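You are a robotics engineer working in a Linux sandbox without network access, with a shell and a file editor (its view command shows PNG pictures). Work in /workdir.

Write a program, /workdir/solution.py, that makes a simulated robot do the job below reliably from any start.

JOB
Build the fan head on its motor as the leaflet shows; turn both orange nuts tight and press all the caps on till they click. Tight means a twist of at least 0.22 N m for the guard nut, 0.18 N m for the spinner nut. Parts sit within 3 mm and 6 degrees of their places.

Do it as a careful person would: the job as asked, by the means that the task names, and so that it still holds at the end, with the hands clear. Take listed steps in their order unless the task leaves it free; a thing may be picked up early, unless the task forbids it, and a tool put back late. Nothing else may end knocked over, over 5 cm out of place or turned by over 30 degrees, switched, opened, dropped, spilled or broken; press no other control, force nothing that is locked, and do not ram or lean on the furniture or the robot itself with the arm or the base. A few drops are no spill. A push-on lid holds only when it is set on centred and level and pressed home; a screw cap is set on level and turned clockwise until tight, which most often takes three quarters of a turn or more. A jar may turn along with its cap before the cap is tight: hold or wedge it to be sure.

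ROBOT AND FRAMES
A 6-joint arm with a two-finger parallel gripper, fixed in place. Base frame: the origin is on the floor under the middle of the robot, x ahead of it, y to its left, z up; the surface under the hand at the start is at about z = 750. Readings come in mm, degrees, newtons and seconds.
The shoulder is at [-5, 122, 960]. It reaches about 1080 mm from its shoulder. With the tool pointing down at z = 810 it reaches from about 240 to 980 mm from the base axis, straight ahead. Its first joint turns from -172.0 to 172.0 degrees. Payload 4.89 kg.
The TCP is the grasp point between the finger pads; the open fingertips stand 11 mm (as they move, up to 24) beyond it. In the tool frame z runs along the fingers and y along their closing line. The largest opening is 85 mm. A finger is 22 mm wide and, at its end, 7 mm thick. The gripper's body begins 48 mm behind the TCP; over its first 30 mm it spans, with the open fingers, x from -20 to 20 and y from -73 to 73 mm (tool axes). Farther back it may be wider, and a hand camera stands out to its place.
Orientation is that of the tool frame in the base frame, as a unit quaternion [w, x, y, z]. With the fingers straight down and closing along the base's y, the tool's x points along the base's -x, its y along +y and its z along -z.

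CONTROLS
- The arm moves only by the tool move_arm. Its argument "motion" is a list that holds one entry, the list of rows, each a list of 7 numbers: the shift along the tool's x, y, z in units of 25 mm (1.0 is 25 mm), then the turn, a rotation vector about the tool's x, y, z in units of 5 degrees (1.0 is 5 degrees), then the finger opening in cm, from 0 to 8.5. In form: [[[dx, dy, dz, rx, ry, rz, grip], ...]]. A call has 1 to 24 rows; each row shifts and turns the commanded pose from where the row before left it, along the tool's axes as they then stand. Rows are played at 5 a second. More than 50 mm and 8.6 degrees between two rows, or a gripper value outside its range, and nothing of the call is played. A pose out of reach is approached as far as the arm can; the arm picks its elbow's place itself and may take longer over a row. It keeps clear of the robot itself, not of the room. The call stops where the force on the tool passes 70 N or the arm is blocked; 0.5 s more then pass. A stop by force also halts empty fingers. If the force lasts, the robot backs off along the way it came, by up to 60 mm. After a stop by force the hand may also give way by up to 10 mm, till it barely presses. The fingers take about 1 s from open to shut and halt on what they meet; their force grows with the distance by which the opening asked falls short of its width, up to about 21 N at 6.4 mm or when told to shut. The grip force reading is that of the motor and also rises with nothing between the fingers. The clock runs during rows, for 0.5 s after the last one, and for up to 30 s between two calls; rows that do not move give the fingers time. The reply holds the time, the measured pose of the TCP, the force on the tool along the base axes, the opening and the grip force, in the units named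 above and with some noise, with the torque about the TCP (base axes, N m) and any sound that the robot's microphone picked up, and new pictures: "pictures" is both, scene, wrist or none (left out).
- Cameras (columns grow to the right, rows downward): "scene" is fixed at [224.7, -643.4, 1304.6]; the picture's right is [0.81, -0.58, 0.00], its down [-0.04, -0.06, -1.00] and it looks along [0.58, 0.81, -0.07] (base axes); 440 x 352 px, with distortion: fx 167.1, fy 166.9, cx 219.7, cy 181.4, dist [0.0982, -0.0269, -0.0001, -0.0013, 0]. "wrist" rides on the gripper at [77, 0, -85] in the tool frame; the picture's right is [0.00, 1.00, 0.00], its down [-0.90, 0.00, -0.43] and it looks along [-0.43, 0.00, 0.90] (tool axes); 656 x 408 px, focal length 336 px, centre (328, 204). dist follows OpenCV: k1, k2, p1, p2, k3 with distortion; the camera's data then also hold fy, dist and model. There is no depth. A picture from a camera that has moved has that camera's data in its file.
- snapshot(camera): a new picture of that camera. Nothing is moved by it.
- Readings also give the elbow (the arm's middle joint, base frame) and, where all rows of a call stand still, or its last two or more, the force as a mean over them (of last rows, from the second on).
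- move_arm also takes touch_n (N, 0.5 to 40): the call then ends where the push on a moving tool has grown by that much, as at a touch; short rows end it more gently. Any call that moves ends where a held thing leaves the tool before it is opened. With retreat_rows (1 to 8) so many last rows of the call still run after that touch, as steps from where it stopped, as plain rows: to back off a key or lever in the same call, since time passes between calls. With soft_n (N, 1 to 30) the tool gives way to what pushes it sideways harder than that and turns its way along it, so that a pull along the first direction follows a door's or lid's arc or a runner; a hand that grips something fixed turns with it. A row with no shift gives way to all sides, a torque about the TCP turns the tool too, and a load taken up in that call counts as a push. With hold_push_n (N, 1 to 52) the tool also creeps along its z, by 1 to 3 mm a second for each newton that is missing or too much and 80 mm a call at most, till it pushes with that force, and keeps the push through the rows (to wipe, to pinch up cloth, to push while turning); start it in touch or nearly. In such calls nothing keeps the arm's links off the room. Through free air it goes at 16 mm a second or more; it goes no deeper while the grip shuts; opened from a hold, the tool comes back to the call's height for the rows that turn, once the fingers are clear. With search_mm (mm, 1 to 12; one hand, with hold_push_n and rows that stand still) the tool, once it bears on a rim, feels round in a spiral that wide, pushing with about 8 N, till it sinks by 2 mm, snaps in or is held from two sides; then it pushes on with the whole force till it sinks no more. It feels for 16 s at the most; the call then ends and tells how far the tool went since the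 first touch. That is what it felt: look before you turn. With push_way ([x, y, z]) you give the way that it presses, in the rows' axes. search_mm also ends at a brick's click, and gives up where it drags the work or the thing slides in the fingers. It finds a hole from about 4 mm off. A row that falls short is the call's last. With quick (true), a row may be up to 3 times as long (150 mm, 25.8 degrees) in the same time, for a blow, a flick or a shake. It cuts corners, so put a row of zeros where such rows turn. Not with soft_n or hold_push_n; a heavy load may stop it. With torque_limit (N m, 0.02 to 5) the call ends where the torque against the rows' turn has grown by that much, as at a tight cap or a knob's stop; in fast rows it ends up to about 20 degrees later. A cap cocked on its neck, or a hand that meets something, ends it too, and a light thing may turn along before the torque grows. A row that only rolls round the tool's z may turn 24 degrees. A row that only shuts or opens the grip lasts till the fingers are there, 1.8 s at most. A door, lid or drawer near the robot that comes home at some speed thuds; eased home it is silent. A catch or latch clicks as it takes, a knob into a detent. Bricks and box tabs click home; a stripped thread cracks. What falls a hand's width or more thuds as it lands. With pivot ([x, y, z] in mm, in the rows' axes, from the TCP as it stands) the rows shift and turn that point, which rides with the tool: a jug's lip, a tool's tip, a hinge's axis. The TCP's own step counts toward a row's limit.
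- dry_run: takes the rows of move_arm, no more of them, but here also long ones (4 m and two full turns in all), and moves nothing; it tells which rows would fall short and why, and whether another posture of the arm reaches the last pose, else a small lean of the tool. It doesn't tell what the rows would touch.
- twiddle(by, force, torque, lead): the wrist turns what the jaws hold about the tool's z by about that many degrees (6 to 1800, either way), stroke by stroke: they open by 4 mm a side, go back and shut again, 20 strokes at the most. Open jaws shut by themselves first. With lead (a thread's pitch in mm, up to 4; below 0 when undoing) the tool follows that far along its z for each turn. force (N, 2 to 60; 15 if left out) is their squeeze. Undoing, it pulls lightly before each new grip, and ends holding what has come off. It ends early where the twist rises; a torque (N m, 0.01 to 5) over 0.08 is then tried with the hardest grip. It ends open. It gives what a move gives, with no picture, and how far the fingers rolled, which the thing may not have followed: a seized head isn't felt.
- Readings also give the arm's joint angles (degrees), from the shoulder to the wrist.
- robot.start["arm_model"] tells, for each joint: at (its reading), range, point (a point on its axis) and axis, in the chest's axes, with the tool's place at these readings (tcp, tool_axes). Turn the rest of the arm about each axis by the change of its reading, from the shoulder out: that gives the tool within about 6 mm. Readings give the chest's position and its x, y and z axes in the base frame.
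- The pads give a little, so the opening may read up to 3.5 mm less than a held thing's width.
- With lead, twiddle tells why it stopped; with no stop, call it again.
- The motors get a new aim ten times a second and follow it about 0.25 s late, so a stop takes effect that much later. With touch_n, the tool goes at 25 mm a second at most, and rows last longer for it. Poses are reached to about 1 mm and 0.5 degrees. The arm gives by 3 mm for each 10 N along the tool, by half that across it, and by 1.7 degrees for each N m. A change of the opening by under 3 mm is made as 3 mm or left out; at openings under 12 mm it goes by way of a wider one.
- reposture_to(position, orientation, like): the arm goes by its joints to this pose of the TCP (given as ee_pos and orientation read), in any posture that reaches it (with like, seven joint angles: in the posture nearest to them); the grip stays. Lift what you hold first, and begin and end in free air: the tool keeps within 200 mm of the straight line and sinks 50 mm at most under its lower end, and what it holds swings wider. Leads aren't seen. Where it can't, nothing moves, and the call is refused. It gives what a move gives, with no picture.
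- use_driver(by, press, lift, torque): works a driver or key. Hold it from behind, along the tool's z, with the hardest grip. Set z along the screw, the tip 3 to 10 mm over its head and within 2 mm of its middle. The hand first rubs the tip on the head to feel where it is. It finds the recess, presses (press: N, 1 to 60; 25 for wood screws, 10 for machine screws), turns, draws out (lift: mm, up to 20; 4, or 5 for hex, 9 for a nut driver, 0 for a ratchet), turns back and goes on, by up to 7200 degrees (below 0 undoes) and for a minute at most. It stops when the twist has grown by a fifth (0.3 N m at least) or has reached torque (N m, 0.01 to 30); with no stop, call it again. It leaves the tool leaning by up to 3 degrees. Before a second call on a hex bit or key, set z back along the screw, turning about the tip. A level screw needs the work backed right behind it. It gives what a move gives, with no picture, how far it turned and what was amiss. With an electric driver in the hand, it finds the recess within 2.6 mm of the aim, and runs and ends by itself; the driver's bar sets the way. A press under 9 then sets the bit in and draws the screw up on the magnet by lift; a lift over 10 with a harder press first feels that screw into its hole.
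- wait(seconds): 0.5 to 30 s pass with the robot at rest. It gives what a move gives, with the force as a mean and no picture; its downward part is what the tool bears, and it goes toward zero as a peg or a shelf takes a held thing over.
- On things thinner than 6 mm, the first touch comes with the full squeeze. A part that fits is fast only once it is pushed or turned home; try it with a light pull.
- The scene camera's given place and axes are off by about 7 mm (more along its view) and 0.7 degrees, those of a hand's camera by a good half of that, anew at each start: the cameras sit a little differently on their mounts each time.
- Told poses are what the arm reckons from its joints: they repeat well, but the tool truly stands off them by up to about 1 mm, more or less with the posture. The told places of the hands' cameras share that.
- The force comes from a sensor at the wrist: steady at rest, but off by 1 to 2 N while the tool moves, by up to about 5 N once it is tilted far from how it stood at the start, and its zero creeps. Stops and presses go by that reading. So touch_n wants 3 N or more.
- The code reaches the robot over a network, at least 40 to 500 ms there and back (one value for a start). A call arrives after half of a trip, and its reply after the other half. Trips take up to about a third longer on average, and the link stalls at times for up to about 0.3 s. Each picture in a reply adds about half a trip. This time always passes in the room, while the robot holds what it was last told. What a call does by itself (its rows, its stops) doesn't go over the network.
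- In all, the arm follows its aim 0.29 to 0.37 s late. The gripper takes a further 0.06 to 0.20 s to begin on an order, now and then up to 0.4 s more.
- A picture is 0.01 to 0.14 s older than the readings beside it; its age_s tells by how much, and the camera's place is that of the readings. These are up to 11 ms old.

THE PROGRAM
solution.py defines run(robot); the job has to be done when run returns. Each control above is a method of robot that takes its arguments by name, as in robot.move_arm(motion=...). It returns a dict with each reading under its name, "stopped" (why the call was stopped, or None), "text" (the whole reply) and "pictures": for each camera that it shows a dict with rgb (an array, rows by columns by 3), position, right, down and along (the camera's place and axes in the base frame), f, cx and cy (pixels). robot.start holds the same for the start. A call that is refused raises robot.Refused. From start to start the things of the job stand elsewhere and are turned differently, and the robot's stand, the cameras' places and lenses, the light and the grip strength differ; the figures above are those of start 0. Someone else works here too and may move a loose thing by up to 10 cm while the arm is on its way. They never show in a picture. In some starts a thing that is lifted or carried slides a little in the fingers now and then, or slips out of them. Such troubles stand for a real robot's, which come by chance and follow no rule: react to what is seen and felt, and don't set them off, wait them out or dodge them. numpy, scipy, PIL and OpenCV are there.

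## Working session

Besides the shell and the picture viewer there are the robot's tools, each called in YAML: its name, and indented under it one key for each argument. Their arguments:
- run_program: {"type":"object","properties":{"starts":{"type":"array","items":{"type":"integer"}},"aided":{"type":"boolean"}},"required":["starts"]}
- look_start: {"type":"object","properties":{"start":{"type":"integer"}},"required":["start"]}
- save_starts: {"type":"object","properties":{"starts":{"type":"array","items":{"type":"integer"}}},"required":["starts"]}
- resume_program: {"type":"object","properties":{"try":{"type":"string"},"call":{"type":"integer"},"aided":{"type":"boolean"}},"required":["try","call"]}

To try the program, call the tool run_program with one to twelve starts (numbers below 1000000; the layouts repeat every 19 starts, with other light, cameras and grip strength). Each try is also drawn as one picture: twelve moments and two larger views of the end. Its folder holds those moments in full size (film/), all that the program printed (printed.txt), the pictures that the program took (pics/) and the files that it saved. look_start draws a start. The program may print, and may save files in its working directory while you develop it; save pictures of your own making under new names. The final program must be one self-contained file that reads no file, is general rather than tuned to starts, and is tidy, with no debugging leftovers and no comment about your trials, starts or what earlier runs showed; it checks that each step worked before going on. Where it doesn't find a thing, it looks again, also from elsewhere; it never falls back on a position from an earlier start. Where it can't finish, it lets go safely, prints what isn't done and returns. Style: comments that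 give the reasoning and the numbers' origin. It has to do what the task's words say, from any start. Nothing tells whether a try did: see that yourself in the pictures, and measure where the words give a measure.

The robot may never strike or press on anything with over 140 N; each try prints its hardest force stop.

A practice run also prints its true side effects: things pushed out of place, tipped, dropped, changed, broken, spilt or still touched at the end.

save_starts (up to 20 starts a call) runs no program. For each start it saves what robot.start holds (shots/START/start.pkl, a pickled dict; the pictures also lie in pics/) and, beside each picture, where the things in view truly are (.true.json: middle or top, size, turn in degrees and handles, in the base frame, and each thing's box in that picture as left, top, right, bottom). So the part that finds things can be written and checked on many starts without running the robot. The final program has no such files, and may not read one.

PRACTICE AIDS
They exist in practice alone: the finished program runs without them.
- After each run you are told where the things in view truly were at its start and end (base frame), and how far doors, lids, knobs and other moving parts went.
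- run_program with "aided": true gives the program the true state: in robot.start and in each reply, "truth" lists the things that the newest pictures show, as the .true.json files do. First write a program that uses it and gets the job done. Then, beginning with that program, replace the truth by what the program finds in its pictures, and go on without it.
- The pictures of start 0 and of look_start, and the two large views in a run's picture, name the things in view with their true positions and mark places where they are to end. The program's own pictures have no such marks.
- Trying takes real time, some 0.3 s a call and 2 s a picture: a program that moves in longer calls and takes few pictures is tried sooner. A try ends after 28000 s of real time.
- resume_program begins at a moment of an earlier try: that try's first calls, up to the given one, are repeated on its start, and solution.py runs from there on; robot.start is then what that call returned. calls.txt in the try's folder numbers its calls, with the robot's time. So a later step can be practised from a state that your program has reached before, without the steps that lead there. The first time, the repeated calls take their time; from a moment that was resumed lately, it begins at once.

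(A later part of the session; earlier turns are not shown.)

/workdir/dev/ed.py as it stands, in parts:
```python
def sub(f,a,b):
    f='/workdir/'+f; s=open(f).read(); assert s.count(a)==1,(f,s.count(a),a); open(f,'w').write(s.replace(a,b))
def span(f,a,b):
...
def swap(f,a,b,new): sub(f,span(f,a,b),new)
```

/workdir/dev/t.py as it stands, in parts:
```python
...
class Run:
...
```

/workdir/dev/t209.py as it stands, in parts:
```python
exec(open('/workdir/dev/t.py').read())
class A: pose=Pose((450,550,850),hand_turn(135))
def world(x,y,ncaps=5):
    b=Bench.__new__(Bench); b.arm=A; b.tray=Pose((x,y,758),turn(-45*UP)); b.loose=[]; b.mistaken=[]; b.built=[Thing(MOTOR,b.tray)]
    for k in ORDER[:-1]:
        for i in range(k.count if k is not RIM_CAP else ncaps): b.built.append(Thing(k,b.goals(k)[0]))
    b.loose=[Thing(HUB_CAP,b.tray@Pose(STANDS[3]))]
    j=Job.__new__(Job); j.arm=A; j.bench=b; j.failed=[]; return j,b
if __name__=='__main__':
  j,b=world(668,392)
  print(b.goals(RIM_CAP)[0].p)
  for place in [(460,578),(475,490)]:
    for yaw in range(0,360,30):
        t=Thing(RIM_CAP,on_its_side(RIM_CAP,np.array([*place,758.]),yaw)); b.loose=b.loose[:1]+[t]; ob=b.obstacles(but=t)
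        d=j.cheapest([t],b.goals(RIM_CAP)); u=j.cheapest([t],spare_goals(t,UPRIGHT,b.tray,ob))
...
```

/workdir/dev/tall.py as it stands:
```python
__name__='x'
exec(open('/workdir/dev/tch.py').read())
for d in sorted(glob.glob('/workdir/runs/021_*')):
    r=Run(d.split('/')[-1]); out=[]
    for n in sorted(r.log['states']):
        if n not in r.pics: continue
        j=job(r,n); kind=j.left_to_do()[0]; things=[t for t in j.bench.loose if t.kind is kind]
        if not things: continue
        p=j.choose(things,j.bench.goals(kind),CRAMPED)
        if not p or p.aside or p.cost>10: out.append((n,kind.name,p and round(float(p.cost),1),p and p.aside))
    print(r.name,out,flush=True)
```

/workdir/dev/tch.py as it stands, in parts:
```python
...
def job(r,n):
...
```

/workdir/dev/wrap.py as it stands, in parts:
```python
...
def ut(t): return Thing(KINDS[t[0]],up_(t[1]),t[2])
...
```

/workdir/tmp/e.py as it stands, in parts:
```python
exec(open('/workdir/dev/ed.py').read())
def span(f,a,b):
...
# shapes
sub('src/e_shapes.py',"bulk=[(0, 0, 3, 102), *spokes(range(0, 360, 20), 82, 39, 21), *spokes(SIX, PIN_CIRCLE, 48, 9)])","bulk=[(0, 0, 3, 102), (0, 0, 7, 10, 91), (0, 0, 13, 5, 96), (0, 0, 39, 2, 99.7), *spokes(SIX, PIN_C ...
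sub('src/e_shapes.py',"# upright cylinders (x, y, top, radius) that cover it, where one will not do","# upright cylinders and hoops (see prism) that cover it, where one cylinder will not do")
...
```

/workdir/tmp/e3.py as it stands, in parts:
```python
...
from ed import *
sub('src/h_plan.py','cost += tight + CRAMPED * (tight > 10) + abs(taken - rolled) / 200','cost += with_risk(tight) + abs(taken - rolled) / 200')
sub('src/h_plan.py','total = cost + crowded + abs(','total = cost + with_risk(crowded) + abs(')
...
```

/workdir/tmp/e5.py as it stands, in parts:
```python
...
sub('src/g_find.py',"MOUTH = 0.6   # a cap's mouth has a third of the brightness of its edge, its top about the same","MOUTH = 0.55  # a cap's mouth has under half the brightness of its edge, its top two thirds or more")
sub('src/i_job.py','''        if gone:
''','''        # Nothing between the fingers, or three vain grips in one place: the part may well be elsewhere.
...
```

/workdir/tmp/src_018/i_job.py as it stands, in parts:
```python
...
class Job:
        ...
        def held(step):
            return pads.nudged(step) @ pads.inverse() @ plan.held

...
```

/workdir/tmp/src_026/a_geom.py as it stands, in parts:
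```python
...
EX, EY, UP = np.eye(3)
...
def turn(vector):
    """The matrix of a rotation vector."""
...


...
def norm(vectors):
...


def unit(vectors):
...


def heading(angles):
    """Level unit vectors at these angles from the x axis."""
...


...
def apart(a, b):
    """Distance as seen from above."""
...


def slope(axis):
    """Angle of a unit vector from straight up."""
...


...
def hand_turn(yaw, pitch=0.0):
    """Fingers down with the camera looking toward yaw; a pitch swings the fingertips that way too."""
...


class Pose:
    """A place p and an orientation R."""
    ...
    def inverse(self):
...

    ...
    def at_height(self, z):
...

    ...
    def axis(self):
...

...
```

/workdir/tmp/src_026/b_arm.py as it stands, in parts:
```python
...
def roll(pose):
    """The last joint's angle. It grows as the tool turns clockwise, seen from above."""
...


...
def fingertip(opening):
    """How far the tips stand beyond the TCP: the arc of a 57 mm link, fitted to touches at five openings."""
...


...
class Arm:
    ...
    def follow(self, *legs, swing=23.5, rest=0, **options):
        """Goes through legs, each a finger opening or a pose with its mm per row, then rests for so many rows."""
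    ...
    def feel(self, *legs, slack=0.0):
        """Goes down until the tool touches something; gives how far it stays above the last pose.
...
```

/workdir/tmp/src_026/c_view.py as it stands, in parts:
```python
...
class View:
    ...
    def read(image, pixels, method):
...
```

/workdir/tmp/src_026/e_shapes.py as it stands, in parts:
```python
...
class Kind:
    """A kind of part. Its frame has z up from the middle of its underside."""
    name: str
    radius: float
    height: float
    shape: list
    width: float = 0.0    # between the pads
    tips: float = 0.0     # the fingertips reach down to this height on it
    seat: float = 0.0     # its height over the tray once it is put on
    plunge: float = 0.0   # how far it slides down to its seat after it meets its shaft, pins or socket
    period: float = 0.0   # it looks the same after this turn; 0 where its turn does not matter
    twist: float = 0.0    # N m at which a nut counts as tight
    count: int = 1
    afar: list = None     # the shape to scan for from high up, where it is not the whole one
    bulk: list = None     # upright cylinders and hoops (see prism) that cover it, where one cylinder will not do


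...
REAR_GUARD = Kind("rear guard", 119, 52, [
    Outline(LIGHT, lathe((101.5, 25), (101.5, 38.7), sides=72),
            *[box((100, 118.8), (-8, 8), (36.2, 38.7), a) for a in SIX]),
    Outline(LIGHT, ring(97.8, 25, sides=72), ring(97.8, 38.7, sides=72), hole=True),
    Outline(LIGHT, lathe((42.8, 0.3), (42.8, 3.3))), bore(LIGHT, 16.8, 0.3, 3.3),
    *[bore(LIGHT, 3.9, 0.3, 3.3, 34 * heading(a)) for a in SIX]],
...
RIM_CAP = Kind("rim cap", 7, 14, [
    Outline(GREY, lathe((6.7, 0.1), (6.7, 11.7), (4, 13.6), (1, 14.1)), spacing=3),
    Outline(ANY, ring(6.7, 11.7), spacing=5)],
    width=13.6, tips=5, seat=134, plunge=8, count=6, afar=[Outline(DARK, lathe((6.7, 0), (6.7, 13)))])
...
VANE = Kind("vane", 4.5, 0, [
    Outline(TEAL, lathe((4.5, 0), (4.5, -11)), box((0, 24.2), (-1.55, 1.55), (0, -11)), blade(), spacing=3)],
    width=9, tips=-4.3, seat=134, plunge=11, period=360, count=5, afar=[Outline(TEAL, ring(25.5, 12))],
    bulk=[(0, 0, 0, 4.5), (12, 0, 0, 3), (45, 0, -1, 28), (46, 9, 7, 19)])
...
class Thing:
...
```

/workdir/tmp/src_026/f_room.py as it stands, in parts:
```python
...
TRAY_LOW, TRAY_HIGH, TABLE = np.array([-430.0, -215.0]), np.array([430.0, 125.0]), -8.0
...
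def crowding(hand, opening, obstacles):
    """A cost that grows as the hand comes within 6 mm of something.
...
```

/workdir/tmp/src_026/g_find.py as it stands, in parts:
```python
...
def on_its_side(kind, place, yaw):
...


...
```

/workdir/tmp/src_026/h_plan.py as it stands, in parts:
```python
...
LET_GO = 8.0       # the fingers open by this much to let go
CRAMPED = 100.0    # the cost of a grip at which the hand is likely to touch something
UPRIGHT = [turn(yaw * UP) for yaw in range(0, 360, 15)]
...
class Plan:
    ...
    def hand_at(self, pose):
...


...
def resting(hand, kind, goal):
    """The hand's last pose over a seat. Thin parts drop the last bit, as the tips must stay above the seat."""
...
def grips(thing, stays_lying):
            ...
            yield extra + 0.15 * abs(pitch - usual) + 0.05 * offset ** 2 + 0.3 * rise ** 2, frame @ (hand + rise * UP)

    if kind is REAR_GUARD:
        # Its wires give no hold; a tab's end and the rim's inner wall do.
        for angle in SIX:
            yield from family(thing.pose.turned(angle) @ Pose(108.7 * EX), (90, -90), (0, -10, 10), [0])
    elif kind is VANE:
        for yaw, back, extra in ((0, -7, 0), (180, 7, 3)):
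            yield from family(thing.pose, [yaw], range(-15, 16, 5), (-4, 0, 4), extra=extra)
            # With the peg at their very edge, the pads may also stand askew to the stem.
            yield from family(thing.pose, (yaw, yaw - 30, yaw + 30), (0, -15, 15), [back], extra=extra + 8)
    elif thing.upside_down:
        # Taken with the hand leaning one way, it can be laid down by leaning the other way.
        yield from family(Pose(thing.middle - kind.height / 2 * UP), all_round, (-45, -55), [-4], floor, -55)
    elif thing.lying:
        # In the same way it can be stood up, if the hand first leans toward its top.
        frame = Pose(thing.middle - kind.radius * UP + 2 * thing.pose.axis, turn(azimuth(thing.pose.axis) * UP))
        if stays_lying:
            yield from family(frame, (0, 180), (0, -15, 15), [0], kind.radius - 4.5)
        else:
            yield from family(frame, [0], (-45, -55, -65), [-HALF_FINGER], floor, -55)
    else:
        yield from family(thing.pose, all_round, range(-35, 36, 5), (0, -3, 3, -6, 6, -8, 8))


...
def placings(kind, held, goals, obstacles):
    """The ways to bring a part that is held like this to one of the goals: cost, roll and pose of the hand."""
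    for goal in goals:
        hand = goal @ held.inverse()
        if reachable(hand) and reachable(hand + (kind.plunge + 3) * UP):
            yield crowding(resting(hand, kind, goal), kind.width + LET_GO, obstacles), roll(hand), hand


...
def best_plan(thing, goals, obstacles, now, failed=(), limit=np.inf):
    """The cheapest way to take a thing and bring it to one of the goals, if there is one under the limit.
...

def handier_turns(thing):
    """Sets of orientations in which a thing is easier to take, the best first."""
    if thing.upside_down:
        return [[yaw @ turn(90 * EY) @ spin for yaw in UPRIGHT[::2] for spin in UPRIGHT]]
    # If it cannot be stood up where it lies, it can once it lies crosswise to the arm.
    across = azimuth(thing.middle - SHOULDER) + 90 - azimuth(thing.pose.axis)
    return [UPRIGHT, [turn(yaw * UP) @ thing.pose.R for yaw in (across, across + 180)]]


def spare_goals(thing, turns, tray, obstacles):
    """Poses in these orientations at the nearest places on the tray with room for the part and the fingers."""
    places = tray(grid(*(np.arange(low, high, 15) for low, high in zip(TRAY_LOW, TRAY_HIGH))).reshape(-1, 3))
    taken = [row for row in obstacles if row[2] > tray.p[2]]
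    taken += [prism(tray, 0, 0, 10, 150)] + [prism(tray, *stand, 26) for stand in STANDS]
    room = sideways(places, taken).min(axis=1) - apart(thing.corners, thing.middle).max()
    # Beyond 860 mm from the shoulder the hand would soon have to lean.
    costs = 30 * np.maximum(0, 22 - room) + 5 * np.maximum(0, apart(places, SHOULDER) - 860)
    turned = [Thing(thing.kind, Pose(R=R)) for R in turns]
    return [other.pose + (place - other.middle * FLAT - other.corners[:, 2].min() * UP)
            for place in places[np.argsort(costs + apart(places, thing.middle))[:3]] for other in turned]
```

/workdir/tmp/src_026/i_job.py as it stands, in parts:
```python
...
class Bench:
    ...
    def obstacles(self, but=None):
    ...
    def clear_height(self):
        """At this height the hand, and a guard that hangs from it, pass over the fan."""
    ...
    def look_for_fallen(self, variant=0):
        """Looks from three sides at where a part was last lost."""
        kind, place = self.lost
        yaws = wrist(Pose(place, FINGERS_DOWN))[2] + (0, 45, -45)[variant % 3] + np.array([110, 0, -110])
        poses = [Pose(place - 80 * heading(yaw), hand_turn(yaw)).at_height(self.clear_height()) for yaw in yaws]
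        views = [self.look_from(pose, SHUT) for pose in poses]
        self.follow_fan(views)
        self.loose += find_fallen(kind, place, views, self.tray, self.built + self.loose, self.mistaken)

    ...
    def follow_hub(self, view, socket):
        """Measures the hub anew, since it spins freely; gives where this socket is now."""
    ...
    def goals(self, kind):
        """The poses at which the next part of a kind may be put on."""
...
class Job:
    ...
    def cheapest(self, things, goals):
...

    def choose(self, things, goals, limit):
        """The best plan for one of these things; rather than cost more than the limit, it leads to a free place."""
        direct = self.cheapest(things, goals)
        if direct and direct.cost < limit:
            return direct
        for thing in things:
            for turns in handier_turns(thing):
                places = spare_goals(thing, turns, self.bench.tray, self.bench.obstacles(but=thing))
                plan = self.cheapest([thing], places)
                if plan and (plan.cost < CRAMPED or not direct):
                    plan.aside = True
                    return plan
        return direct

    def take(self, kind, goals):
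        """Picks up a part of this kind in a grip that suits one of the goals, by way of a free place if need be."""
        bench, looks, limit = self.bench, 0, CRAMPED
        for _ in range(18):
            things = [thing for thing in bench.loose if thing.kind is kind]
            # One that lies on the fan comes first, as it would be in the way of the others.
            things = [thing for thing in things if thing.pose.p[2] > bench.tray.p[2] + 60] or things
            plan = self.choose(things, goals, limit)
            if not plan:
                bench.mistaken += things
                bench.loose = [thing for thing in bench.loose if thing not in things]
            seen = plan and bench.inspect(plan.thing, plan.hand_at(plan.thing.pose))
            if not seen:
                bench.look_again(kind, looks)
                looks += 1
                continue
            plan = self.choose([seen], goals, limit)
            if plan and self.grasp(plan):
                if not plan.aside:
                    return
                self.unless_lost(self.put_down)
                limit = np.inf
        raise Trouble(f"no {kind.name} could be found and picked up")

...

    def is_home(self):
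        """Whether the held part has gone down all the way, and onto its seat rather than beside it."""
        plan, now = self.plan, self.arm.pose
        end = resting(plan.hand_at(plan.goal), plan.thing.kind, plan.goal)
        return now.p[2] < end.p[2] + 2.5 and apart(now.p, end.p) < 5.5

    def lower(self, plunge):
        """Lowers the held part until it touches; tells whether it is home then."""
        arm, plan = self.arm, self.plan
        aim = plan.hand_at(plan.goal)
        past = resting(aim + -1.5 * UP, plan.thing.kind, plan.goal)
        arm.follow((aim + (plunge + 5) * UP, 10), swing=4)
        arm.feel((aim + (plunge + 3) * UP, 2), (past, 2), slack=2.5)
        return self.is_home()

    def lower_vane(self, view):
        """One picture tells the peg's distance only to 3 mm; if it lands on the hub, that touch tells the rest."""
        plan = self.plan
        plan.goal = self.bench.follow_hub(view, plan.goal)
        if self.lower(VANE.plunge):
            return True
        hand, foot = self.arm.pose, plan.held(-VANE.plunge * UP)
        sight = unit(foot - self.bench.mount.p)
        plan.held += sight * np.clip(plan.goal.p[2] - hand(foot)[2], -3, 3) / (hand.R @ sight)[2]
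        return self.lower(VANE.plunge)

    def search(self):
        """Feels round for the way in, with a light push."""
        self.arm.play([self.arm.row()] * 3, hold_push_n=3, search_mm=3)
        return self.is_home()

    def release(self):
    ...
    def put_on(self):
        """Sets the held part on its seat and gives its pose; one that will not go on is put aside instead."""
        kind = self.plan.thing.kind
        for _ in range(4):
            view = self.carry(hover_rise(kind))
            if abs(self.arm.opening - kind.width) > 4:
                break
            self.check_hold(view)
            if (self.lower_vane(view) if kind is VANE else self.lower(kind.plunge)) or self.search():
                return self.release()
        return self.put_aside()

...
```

```bash
cd /workdir && cat > tmp/e1.py <<'E'
exec(open('/workdir/dev/ed.py').read())
H,J='src/h_plan.py','src/i_job.py'
sub(H,'''            yield crowding(resting(hand, kind, goal), kind.width + LET_GO, obstacles), roll(hand), hand
''','''            # The pads that hold a vane come nearest to the shaft before they open.
            openings = (kind.width + LET_GO, kind.width)[:1 + (kind is VANE)]
            yield max(crowding(resting(hand, kind, goal), w, obstacles) for w in openings), roll(hand), hand
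''')
swap(H,'def handier_turns(thing):','def spare_goals','')
s=open('/workdir/'+H).read()
print(s[-900:])
E
python tmp/e1.py; head -12 src/i_job.py; grep -n "class Bench" src/*.py
```

```text
 tray, obstacles):
    """Poses in these orientations at the nearest places on the tray with room for the part and the fingers."""
    places = tray(grid(*(np.arange(low, high, 15) for low, high in zip(TRAY_LOW, TRAY_HIGH))).reshape(-1, 3))
    taken = [row for row in obstacles if row[2] > tray.p[2]]
    taken += [prism(tray, 0, 0, 10, 150)] + [prism(tray, *stand, 26) for stand in STANDS]
    room = sideways(places, taken).min(axis=1) - apart(thing.corners, thing.middle).max()
    # Beyond 860 mm from the shoulder the hand would soon have to lean.
    costs = 30 * np.maximum(0, 22 - room) + 5 * np.maximum(0, apart(places, SHOULDER) - 860)
    turned = [Thing(thing.kind, Pose(R=R)) for R in turns]
    return [other.pose + (place - other.middle * FLAT - other.corners[:, 2].min() * UP)
            for place in places[np.argsort(costs + apart(places, thing.middle))[:3]] for other in turned]



# ------------------------------------------------------------------------------- looking around

class Bench:
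    """Keeps track of the tray and the parts, and takes the pictures that tell where they are."""

    def __init__(self, arm):
        self.arm = arm
        self.mount = told_mount(arm)
        self.tray = Pose((0, 0, 750 - TABLE))
        self.loose, self.built, self.mistaken = [], [], []
src/i_job.py:5:class Bench:
```

```bash
cd /workdir && diff -r src tmp/src_026 | head -30; cat > tmp/e2.py <<'E'
exec(open('/workdir/dev/ed.py').read())
H,J='src/h_plan.py','src/i_job.py'
open('/workdir/'+H,'a').write('''

def handier_goals(thing, tray, obstacles, now):
    """Sets of poses at free places in which a thing is easier to take, the best set first."""
    if thing.upside_down:
        turns = [yaw @ turn(90 * EY) @ spin for yaw in UPRIGHT[::2] for spin in UPRIGHT]
        yield spare_goals(thing, turns, tray, obstacles)
        return
    upright = spare_goals(thing, UPRIGHT, tray, obstacles)
    yield upright
    if thing.lying:
        # If it cannot be stood up from where it lies, it is laid so that it can.
        laid = spare_goals(thing, [yaw @ thing.pose.R for yaw in UPRIGHT[::2]], tray, obstacles)
        yield [pose for pose in laid if best_plan(Thing(thing.kind, pose), upright, obstacles, now, limit=9)]
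''')
sub(J,'''            for turns in handier_turns(thing):
                places = spare_goals(thing, turns, self.bench.tray, self.bench.obstacles(but=thing))
                plan = self.cheapest([thing], places)
''','''            for places in handier_goals(thing, self.bench.tray, self.bench.obstacles(but=thing), self.arm.pose):
                plan = places and self.cheapest([thing], places)
''')
sub(J,'''        poses = [Pose(place - 80 * heading(yaw), hand_turn(yaw)).at_height(self.clear_height()) for yaw in yaws]
''','''        # The fan is nearer to the camera than the tray is; from further back the fingers would hide it.
        back = 80 * (apart(place, self.tray.p) > REAR_GUARD.radius or variant % 3 == 1)
        poses = [Pose(place - back * heading(yaw), hand_turn(yaw)).at_height(self.clear_height()) for yaw in yaws]
''')
swap(J,'    def is_home(self):','    def search(self):','''    def is_home(self):
        """Whether the held part has gone down all the way, and onto its seat rather than beside it."""
        plan, now, kind = self.plan, self.arm.pose, self.plan.thing.kind
        end = resting(plan.hand_at(plan.goal), kind, plan.goal)
        return now.p[2] < end.p[2] + kind.slack and apart(now.p, end.p) < 5.5

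    def lower(self, plunge):
        """Lowers the held part until it touches; tells whether it is home then."""
        arm, plan = self.arm, self.plan
        aim = plan.hand_at(plan.goal)
        past = resting(aim + -1.5 * UP, plan.thing.kind, plan.goal)
        arm.follow((aim + (plunge + 5) * UP, 10), swing=4)
        arm.feel((aim + (plunge + 3) * UP, 2), (past, 2), slack=plan.thing.kind.slack)
        return self.is_home()

    def lower_vane(self, view):
        """One picture tells the peg's distance only to 3 mm; if it lands on the hub, that touch tells the rest."""
        plan = self.plan
        plan.goal = self.bench.follow_hub(view, plan.goal)
        if self.lower(VANE.plunge):
            return True
        hand, as_seen, foot = self.arm.pose, plan.held, plan.held(-VANE.plunge * UP)
        sight, error = unit(foot - self.bench.mount.p), plan.goal.p[2] - hand(foot)[2]
        if abs(error) < 3:
            plan.held += sight * error / (hand.R @ sight)[2]
        if self.lower(VANE.plunge) or self.search():
            return True
        plan.held = as_seen
        return False

''')
sub(J,'''            if (self.lower_vane(view) if kind is VANE else self.lower(kind.plunge)) or self.search():
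''','''            if self.lower_vane(view) if kind is VANE else self.lower(kind.plunge) or self.search():
''')
sub('src/e_shapes.py','''    period: float = 0.0 ''','''    slack: float = 2.5    # a touch this far short of the end is taken for the seat
    period: float = 0.0 ''')
sub('src/e_shapes.py','''seat=134, plunge=11, period=360,''','''seat=134, plunge=11, slack=1.5, period=360,''')
E
python tmp/e2.py; cat > dev/tgrip.py <<'E'
__name__='x'
exec(open('/workdir/dev/tch.py').read())
for d in sorted(glob.glob('/workdir/runs/021_*')+glob.glob('/workdir/runs/027_*')):
    r=Run(d.split('/')[-1]); out=[]
    for e in r.log['ev']:
        if e[1]=='inspect' and e[2][0]=='vane' and e[0] in r.pics:
            j=job(r,e[0]); t=ut(e[2]); j.bench.loose=[x for x in j.bench.loose if x.kind is not VANE or apart(x.middle,t.middle)>20]+[t]
            p=j.choose([t],j.bench.goals(VANE),CRAMPED)
            if not p: out.append('None'); continue
            h=resting(p.hand_at(p.goal),VANE,p.goal); pts=h(np.array([(x,y,fingertip(9)-b) for x in np.linspace(-11,11,23) for y in (-4.5,4.5) for b in range(0,24)])); pts=j.bench.tray.inverse()(pts); pts=pts[pts[:,2]<150]
            out.append(f'c{p.cost:.0f} x{p.held.p[0]:.0f} L{slope(-h.axis)*np.sign(h.axis@p.goal.R[:,0]):.0f} g{norm(pts[:,:2]).min()-4:.1f}'+' ASIDE'*p.aside)
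    print(r.name,' | '.join(out),flush=True)
E
python dev/tgrip.py
```

```text
diff -r src/h_plan.py tmp/src_026/h_plan.py
81,83c81
<             # The pads that hold a vane come nearest to the shaft before they open.
<             openings = (kind.width + LET_GO, kind.width)[:1 + (kind is VANE)]
<             yield max(crowding(resting(hand, kind, goal), w, obstacles) for w in openings), roll(hand), hand
---
>             yield crowding(resting(hand, kind, goal), kind.width + LET_GO, obstacles), roll(hand), hand
118a117,125
> 
> 
> def handier_turns(thing):
>     """Sets of orientations in which a thing is easier to take, the best first."""
>     if thing.upside_down:
>         return [[yaw @ turn(90 * EY) @ spin for yaw in UPRIGHT[::2] for spin in UPRIGHT]]
>     # If it cannot be stood up where it lies, it can once it lies crosswise to the arm.
>     across = azimuth(thing.middle - SHOULDER) + 90 - azimuth(thing.pose.axis)
>     return [UPRIGHT, [turn(yaw * UP) @ thing.pose.R for yaw in (across, across + 180)]]
021_start103 c5 x4 L5 g5.7 | c7 x3 L10 g4.0 | c7 x3 L10 g4.1 | c7 x3 L10 g3.6 | c9 x3 L10 g4.1 | c120 x4 L-10 g6.4 | c120 x4 L-10 g6.4
021_start105 c4 x3 L10 g4.4 | c5 x0 L0 g3.0 | c7 x3 L10 g3.7 | c8 x3 L10 g3.8 | c9 x-0 L5 g1.8
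021_start109 c6 x3 L10 g4.3 | c7 x-0 L5 g2.2 | c8 x3 L15 g3.0 | c8 x3 L15 g3.0 | c9 x3 L15 g3.2
021_start110 c6 x3 L15 g3.0 | c8 x3 L15 g3.4 | c7 x3 L10 g4.0 | c7 x3 L10 g4.0 | c8 x-0 L0 g2.6 | c9 x3 L15 g2.6 | c4 x0 L-0 g2.3
021_start111 c6 x3 L15 g3.2 | c7 x3 L15 g2.9 | c7 x-0 L5 g2.3 | c8 x3 L15 g3.0 | c11 x3 L15 g3.6
021_start112 c6 x3 L10 g3.9 | c7 x3 L10 g4.2 | c7 x3 L10 g4.1 | c8 x3 L10 g3.7 | c9 x3 L10 g3.9
021_start113 c6 x3 L10 g3.6 | c7 x3 L10 g3.9 | c7 x-0 L0 g2.6 | c8 x3 L10 g4.2 | c12 x0 L0 g3.0 | c13 x1 L-15 g3.4
021_start114 c5 x3 L10 g4.0 | c6 x-0 L5 g2.4 | c8 x3 L15 g2.9 | c8 x3 L15 g3.2 | c7 x3 L10 g4.4
021_start115 c6 x3 L15 g3.5 | c8 x3 L15 g3.1 | c8 x3 L15 g3.1 | c9 x3 L15 g3.1 | c9 x3 L15 g3.0
021_start116 c5 x3 L10 g4.4 | c8 x3 L15 g3.1 | c7 x3 L10 g4.0 | c7 x3 L10 g4.1 | c8 x3 L10 g3.7
021_start117 c6 x3 L15 g3.2 | c6 x3 L15 g3.2 | c6 x-0 L5 g2.2 | c7 x0 L0 g2.5 | c8 x3 L10 g4.0 | c14 x-7 L-0 g226.0 ASIDE | c14 x-7 L-0 g226.0 ASIDE | c13 x-7 L-0 g226.0 ASIDE | c13 x-7 L-0 g226.0 ASIDE | c13 x-7 L-0 g226.0 ASIDE | c13 x-7 L-0 g226.0 ASIDE | c14 x-7 L-0 g226.0 ASIDE | c14 x-7 L-0 g226.0 ASIDE | c14 x-7 L-0 g226.0 ASIDE | c14 x-7 L-0 g226.0 ASIDE | c13 x-7 L-0 g226.0 ASIDE | c14 x-7 L0 g226.0 ASIDE | c14 x-7 L0 g226.0 ASIDE | c14 x-7 L-0 g226.0 ASIDE
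021_start118 c6 x3 L15 g3.8 | c7 x3 L10 g4.2 | c8 x3 L15 g3.0 | c7 x3 L10 g3.8 | c9 x3 L10 g4.0
027_start208 c4 x-0 L0 g3.5 | c8 x3 L15 g3.4 | c8 x3 L15 g3.0 | c18 x-4 L0 g0.6 | c10 x0 L-0 g2.8 | c19 x-4 L0 g0.6 | c8 x-0 L-5 g2.7
```

```bash
cd /workdir && cat > tmp/e3.py <<'E'
exec(open('/workdir/dev/ed.py').read())
H,J='src/h_plan.py','src/i_job.py'
sub(H,'''            # The pads that hold a vane come nearest to the shaft before they open.
            openings = (kind.width + LET_GO, kind.width)[:1 + (kind is VANE)]
''','''            # The pads that hold a vane pass the shaft before they open, 1 mm closer if the peg has swivelled.
            openings = [kind.width + LET_GO] + [kind.width - 2] * (kind is VANE)
''')
sub(H,'range(-15, 16, 5), (-4, 0, 4), extra=extra)','range(-15, 16, 5), (-4, -2, 0, 2, 4), extra=extra)')
E
python tmp/e3.py; time python dev/tgrip.py | cut -c1-200; cat > dev/t209b.py <<'E'
__name__='x'
exec(open('/workdir/dev/t209.py').read())
rng=np.random.default_rng(1)
for xy in [(668,392),(597,393),(810,463),(668,534)]:
  for ncaps in (5,0):
    j,b=world(*xy,ncaps); out=[]
    for trial in range(8):
        while True:
            p=rng.uniform((-400,-170,0),(330,100,0))
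            if norm(p)>140: break
        t=Thing(RIM_CAP,on_its_side(RIM_CAP,b.tray(p),rng.uniform(0,360)) if trial%4 else Pose(b.tray(p)+14*UP,turn(180*EX))); s=''; t0=time.time()
        limit=CRAMPED
        for step in range(5):
            b.loose=b.loose[:1]+[t]; plan=j.choose([t],b.goals(RIM_CAP),limit)
            s+='U' if t.upside_down else 'L' if t.lying else 'S'
            if not plan: s+='-NONE'+str(p[:2].round()); break
            s+=f'{plan.cost:.0f}'
            if not plan.aside: break
            t=Thing(RIM_CAP,plan.goal); limit=np.inf
        out.append(s+f'({time.time()-t0:.0f}s)')
    print(xy,ncaps,*out,flush=True)
E
timeout 500 python dev/t209b.py
```

```text
021_start103 c5 x4 L5 g5.7 | c6 x1 L10 g2.8 | c7 x2 L5 g3.4 | c6 x2 L5 g2.9 | c8 x1 L10 g2.6 | c120 x4 L-10 g6.4 | c120 x4 L-10 g6.4
021_start105 c3 x2 L0 g4.9 | c5 x2 L5 g3.7 | c7 x3 L10 g3.7 | c7 x2 L5 g3.2 | c8 x1 L10 g2.4
021_start109 c5 x2 L5 g3.7 | c6 x1 L10 g2.8 | c8 x1 L10 g2.4 | c8 x1 L10 g2.4 | c8 x1 L10 g2.6
021_start110 c6 x1 L10 g2.8 | c7 x1 L10 g2.7 | c7 x1 L10 g2.5 | c6 x2 L5 g3.3 | c9 x2 L0 g4.3 | c9 x2 L5 g2.9 | c4 x2 L-5 g4.0
021_start111 c6 x3 L15 g3.2 | c7 x1 L10 g2.9 | c7 x1 L10 g2.9 | c7 x1 L10 g2.6 | c11 x1 L15 g2.1
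021_start112 c5 x2 L5 g3.2 | c6 x1 L10 g2.8 | c6 x2 L5 g3.4 | c7 x2 L5 g3.1 | c8 x1 L10 g2.3
021_start113 c6 x3 L10 g3.6 | c6 x1 L10 g3.1 | c7 x1 L10 g2.5 | c7 x1 L10 g2.5 | c13 x-2 L0 g1.7 | c13 x1 L-15 g3.4
021_start114 c4 x2 L5 g3.7 | c5 x2 L5 g3.7 | c7 x1 L10 g3.1 | c8 x1 L10 g2.5 | c7 x1 L10 g2.7
021_start115 c6 x3 L15 g3.5 | c8 x1 L10 g2.8 | c8 x1 L10 g2.6 | c9 x3 L15 g3.1 | c8 x1 L10 g2.4
021_start116 c5 x2 L5 g3.8 | c7 x1 L10 g2.7 | c7 x1 L10 g2.3 | c7 x2 L5 g3.5 | c7 x2 L5 g3.1
021_start117 c6 x3 L15 g3.2 | c6 x3 L15 g3.2 | c6 x1 L10 g2.8 | c6 x2 L5 g3.1 | c7 x1 L10 g2.4 | c14 x-7 L-0 g226.0 ASIDE | c14 x-7 L-0 g226.0 ASIDE | c13 x-7 L-0 g226.0 ASIDE | c13 x-7 L-0 g226.0 ASI
021_start118 c5 x1 L10 g3.2 | c6 x1 L10 g2.6 | c8 x3 L15 g3.0 | c7 x3 L10 g3.8 | c8 x1 L10 g2.5
027_start208 c4 x2 L5 g3.5 | c7 x1 L10 g2.8 | c8 x3 L15 g3.0 | c2 x-1 L10 g280.6 ASIDE | c11 x0 L-0 g2.8 | c2 x2 L5 g279.9 ASIDE | c7 x-2 L-5 g4.3
(668, 392) 5 U10L9(0s) L1L7(4s) L17(0s) L7(0s) U10L7(0s) L1L9(3s) L1L9(3s) L1L8(3s)
(668, 392) 0 U10L138(0s) L0L140(3s) L1L139(3s) L1L140(3s) U10L138(1s) L0L139(3s) L6S4(1s) L-NONE[  30. -163.](4s)
(597, 393) 5 U11L1L7(4s) L1L9(4s) L7(0s) L7(0s) U10L7(0s) L8(0s) L7(0s) L6L7(4s)
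(597, 393) 0 U10L1L128(4s) L17(0s) L3L129(3s) L9S4(1s) U11L128(1s) L17(0s) L16(0s) L8S4(1s)
(810, 463) 5 U10L0L7(3s) L-NONE[-253.   97.](3s) L5L10(4s) L1L7(2s) U10L12(0s) L8(0s) L-NONE[188.   0.](3s) L7(0s)
(810, 463) 0 U10L7S117(1s) L-NONE[229.  28.](3s) L1L7S117(3s) L14S117(1s) U10L1L6S117(3s) L-NONE[124. -95.](3s) L6S117(1s) L-NONE[299.  88.](3s)
(668, 534) 5 U11L1L9(3s) L8(0s) L1L9(3s) L-NONE[141.   6.](3s) U16L8(1s) L0L10(3s) L4L9(3s) L-NONE[-332.   90.](2s)
(668, 534) 0 U10L8S5(1s) L0L7S5(3s) L31S5(1s) L0L9S5(3s) U11L1L9S5(4s) L1L7S5(3s) L1L7S5(3s) L7S5(1s)
real	1m37.501s
user	1m37.507s
sys	0m0.160s
```

```bash
cd /workdir && cat > tmp/e4.py <<'E'
exec(open('/workdir/dev/ed.py').read())
H,J='src/h_plan.py','src/i_job.py'
sub(H,'''        # If it cannot be stood up from where it lies, it is laid so that it can.
        laid = spare_goals(thing, [yaw @ thing.pose.R for yaw in UPRIGHT[::2]], tray, obstacles)
        yield [pose for pose in laid if best_plan(Thing(thing.kind, pose), upright, obstacles, now, limit=9)]
''','''        # If it cannot be stood up from where it lies, it is laid so that it can: close by, or out in the open.
        for place in (thing.pose.p, *tray([(x / 2, -80, 0) for x in (TRAY_LOW[0], TRAY_HIGH[0])])):
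            there = Thing(thing.kind, Pose(place))
            upright = spare_goals(there, UPRIGHT, tray, obstacles)
            laid = spare_goals(there, [yaw @ thing.pose.R for yaw in UPRIGHT[::2]], tray, obstacles)
            yield [pose for pose in laid if best_plan(Thing(thing.kind, pose), upright, obstacles, now, limit=9)]
''')
sub(H,'''    upright = spare_goals(thing, UPRIGHT, tray, obstacles)
    yield upright
''','''    yield spare_goals(thing, UPRIGHT, tray, obstacles)
''')
sub(J,'''                limit = np.inf
''','''                limit = CRAMPED if Thing(kind, plan.goal).lying else np.inf
''')
E
python tmp/e4.py; timeout 400 python dev/t209b.py & (timeout 400 python dev/tall.py > tmp/tall.txt); wait; cat tmp/tall.txt
```

```text
(668, 392) 5 U10L9(0s) L1L9(4s) L17(0s) L7(0s) U10L7(1s) L1L9(4s) L1L9(3s) L1L8(4s)
(668, 392) 0 U10L138(0s) L0L140(5s) L1L139(4s) L1L140(3s) U10L138(1s) L0L139(4s) L6S4(1s) L-NONE[  30. -163.](11s)
(597, 393) 5 U11L1L9(5s) L1L9(4s) L7(0s) L7(0s) U10L7(0s) L8(0s) L7(0s) L5L9(4s)
(597, 393) 0 U10L1L128(4s) L17(0s) L3L130(4s) L9S4(1s) U11L128(1s) L17(0s) L16(0s) L8S4(1s)
(810, 463) 5 U10L0L7(3s) L-NONE[-253.   97.](9s) L5L10(5s) L1L7(3s) U10L12(0s) L8(0s) L-NONE[188.   0.](9s) L7(0s)
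(810, 463) 0 U10L7S117(1s) L-NONE[229.  28.](9s) L1L7S117(4s) L14S117(1s) U10L0L8S117(4s) L-NONE[124. -95.](9s) L6S117(1s) L-NONE[299.  88.](9s)
(668, 534) 5 U11L1L7(4s) L8(0s) L1L9(4s) L-NONE[141.   6.](10s) U16L8(1s) L0L10(4s) L4L9(4s) L-NONE[-332.   90.](9s)
(668, 534) 0 U10L8S5(1s) L0L7S5(4s) L31S5(1s) L0L9S5(4s) U11L1L7S5(4s) L1L7S5(4s) L1L8S5(4s) L7S5(1s)
021_start103 [(228, 'clamp disc', None, None)]
021_start105 [(351, 'rim cap', 13.7, False)]
021_start109 []
021_start110 []
021_start111 []
021_start112 [(328, 'rim cap', None, None)]
021_start113 [(295, 'rim cap', 0.1, True), (308, 'rim cap', 13.6, False)]
021_start114 [(190, 'clamp disc', 11.6, False), (361, 'rim cap', 4.4, True), (375, 'rim cap', 4.3, True)]
021_start115 []
021_start116 []
021_start117 [(180, 'vane', 13.2, True)]
021_start118 [(343, 'rim cap', 16.5, False)]
```

```bash
cd /workdir && cat > tmp/e5.py <<'E'
exec(open('/workdir/dev/ed.py').read())
H,J='src/h_plan.py','src/i_job.py'
swap(J,'    def choose(self','    def take(self','''    def choose(self, things, goals, limit):
        """The best plan for one of these things; rather than cost more than the limit, it leads to a handier place."""
        direct, now = self.cheapest(things, goals), self.arm.pose
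        if direct and direct.cost < limit:
            return direct
        for thing in things:
            obstacles = self.bench.obstacles(but=thing)
            for places in handier_goals(thing, self.bench.tray, obstacles, now):
                plan = places and best_plan(thing, places, obstacles, now, self.failed, CRAMPED if direct else np.inf)
                if plan and (not direct or best_plan(Thing(thing.kind, plan.goal), goals, obstacles, now, (), CRAMPED)):
                    plan.aside = True
                    return plan
        return direct

''')
sub(H,'(0, 180), (0, -15, 15), [0], kind.radius - 4.5)','(0, 180), range(-30, 31, 15), [0], kind.radius - 4.5)')
sub('dev/t209b.py','limit=np.inf','limit=CRAMPED if t.lying else np.inf')
E
python tmp/e5.py; timeout 400 python dev/t209b.py & (timeout 400 python dev/tall.py > tmp/tall.txt; python dev/tgrip.py | tail -1 >> tmp/tall.txt); wait; cat tmp/tall.txt; awk 'length>120' src/*.py; python dev/mk.py final; python -m pyflakes solution.py 2>&1 | head
```

```text
(668, 392) 5 U10L9(1s) L1L9(7s) L17(0s) L7(0s) U10L7(1s) L1L9(5s) L1L9(6s) L1L8(6s)
(668, 392) 0 U10L7S4(3s) L259(16s) L1L8S4(8s) L1L8S4(6s) U10L7S4(4s) L0L8S4(8s) L6S4(2s) L35L7S4(6s)
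(597, 393) 5 U11L1L9(6s) L1L9(7s) L7(0s) L7(0s) U10L7(1s) L8(0s) L7(0s) L5L9(7s)
(597, 393) 0 U10L1L8S4(10s) L17(0s) L3L8S4(8s) L9S4(3s) U11L8S4(5s) L17(0s) L16(0s) L8S4(3s)
(810, 463) 5 U10L0L7(7s) L-NONE[-253.   97.](13s) L5L10(6s) L1L7(3s) U10L12(0s) L8(0s) L-NONE[188.   0.](11s) L7(0s)
(810, 463) 0 U10L7S117(1s) L-NONE[229.  28.](11s) L1L7S117(5s) L14S117(1s) U10L0L8S117(5s) L-NONE[124. -95.](12s) L6S117(1s) L-NONE[299.  88.](9s)
(668, 534) 5 U11L1L7(4s) L8(0s) L1L9(4s) L-NONE[141.   6.](11s) U16L8(1s) L0L10(3s) L4L9(4s) L10L7(3s)
(668, 534) 0 U10L8S5(1s) L0L7S5(4s) L31S5(1s) L0L9S5(4s) U11L1L7S5(4s) L1L7S5(4s) L1L8S5(4s) L7S5(1s)
021_start103 [(228, 'clamp disc', None, None)]
021_start105 [(351, 'rim cap', 13.7, False)]
021_start109 []
021_start110 []
021_start111 []
021_start112 [(328, 'rim cap', 126.8, True)]
021_start113 [(295, 'rim cap', 125.4, False), (308, 'rim cap', 13.6, False)]
021_start114 [(190, 'clamp disc', 11.6, False), (361, 'rim cap', 4.4, True), (375, 'rim cap', 4.3, True)]
021_start115 []
021_start116 []
021_start117 [(180, 'vane', 13.2, True)]
021_start118 [(343, 'rim cap', 16.5, False)]
027_start208 c4 x2 L5 g3.5 | c7 x1 L10 g2.8 | c8 x3 L15 g3.0 | c2 x-1 L10 g280.6 ASIDE | c11 x0 L-0 g2.8 | c2 x2 L5 g279.9 ASIDE | c7 x-2 L-5 g4.3
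1680 lines
python3.13: No module named pyflakes
```

```bash
cd /workdir && cat > tmp/e6.py <<'E'
exec(open('/workdir/dev/ed.py').read())
H,J='src/h_plan.py','src/i_job.py'
sub(J,'''                if plan and (not direct or best_plan(Thing(thing.kind, plan.goal), goals, obstacles, now, (), CRAMPED)):
''','''                there = plan and Thing(thing.kind, plan.goal)
                if there and (not direct or there.lying or best_plan(there, goals, obstacles, now, limit=CRAMPED)):
''')
E
python tmp/e6.py; timeout 200 python dev/t209b.py | head -2; awk 'length>120' src/*.py; python dev/mk.py final; cp solution.py tmp/final_028.py
```

```text
(668, 392) 5 U10L9(0s) L1L9(4s) L17(0s) L7(0s) U10L7(1s) L1L9(4s) L1L9(3s) L1L8(3s)
(668, 392) 0 U10L7S4(2s) L0L9S4(5s) L1L8S4(5s) L1L8S4(4s) U10L7S4(2s) L0L8S4(5s) L6S4(2s) L35L7S4(7s)
1681 lines
Traceback (most recent call last):
  File "/workdir/dev/t209b.py", line 21, in <module>
    print(xy,ncaps,*out,flush=True)
    ~~~~~^^^^^^^^^^^^^^^^^^^^^^^^^^
BrokenPipeError: [Errno 32] Broken pipe
Exception ignored on flushing sys.stdout:
BrokenPipeError: [Errno 32] Broken pipe
```

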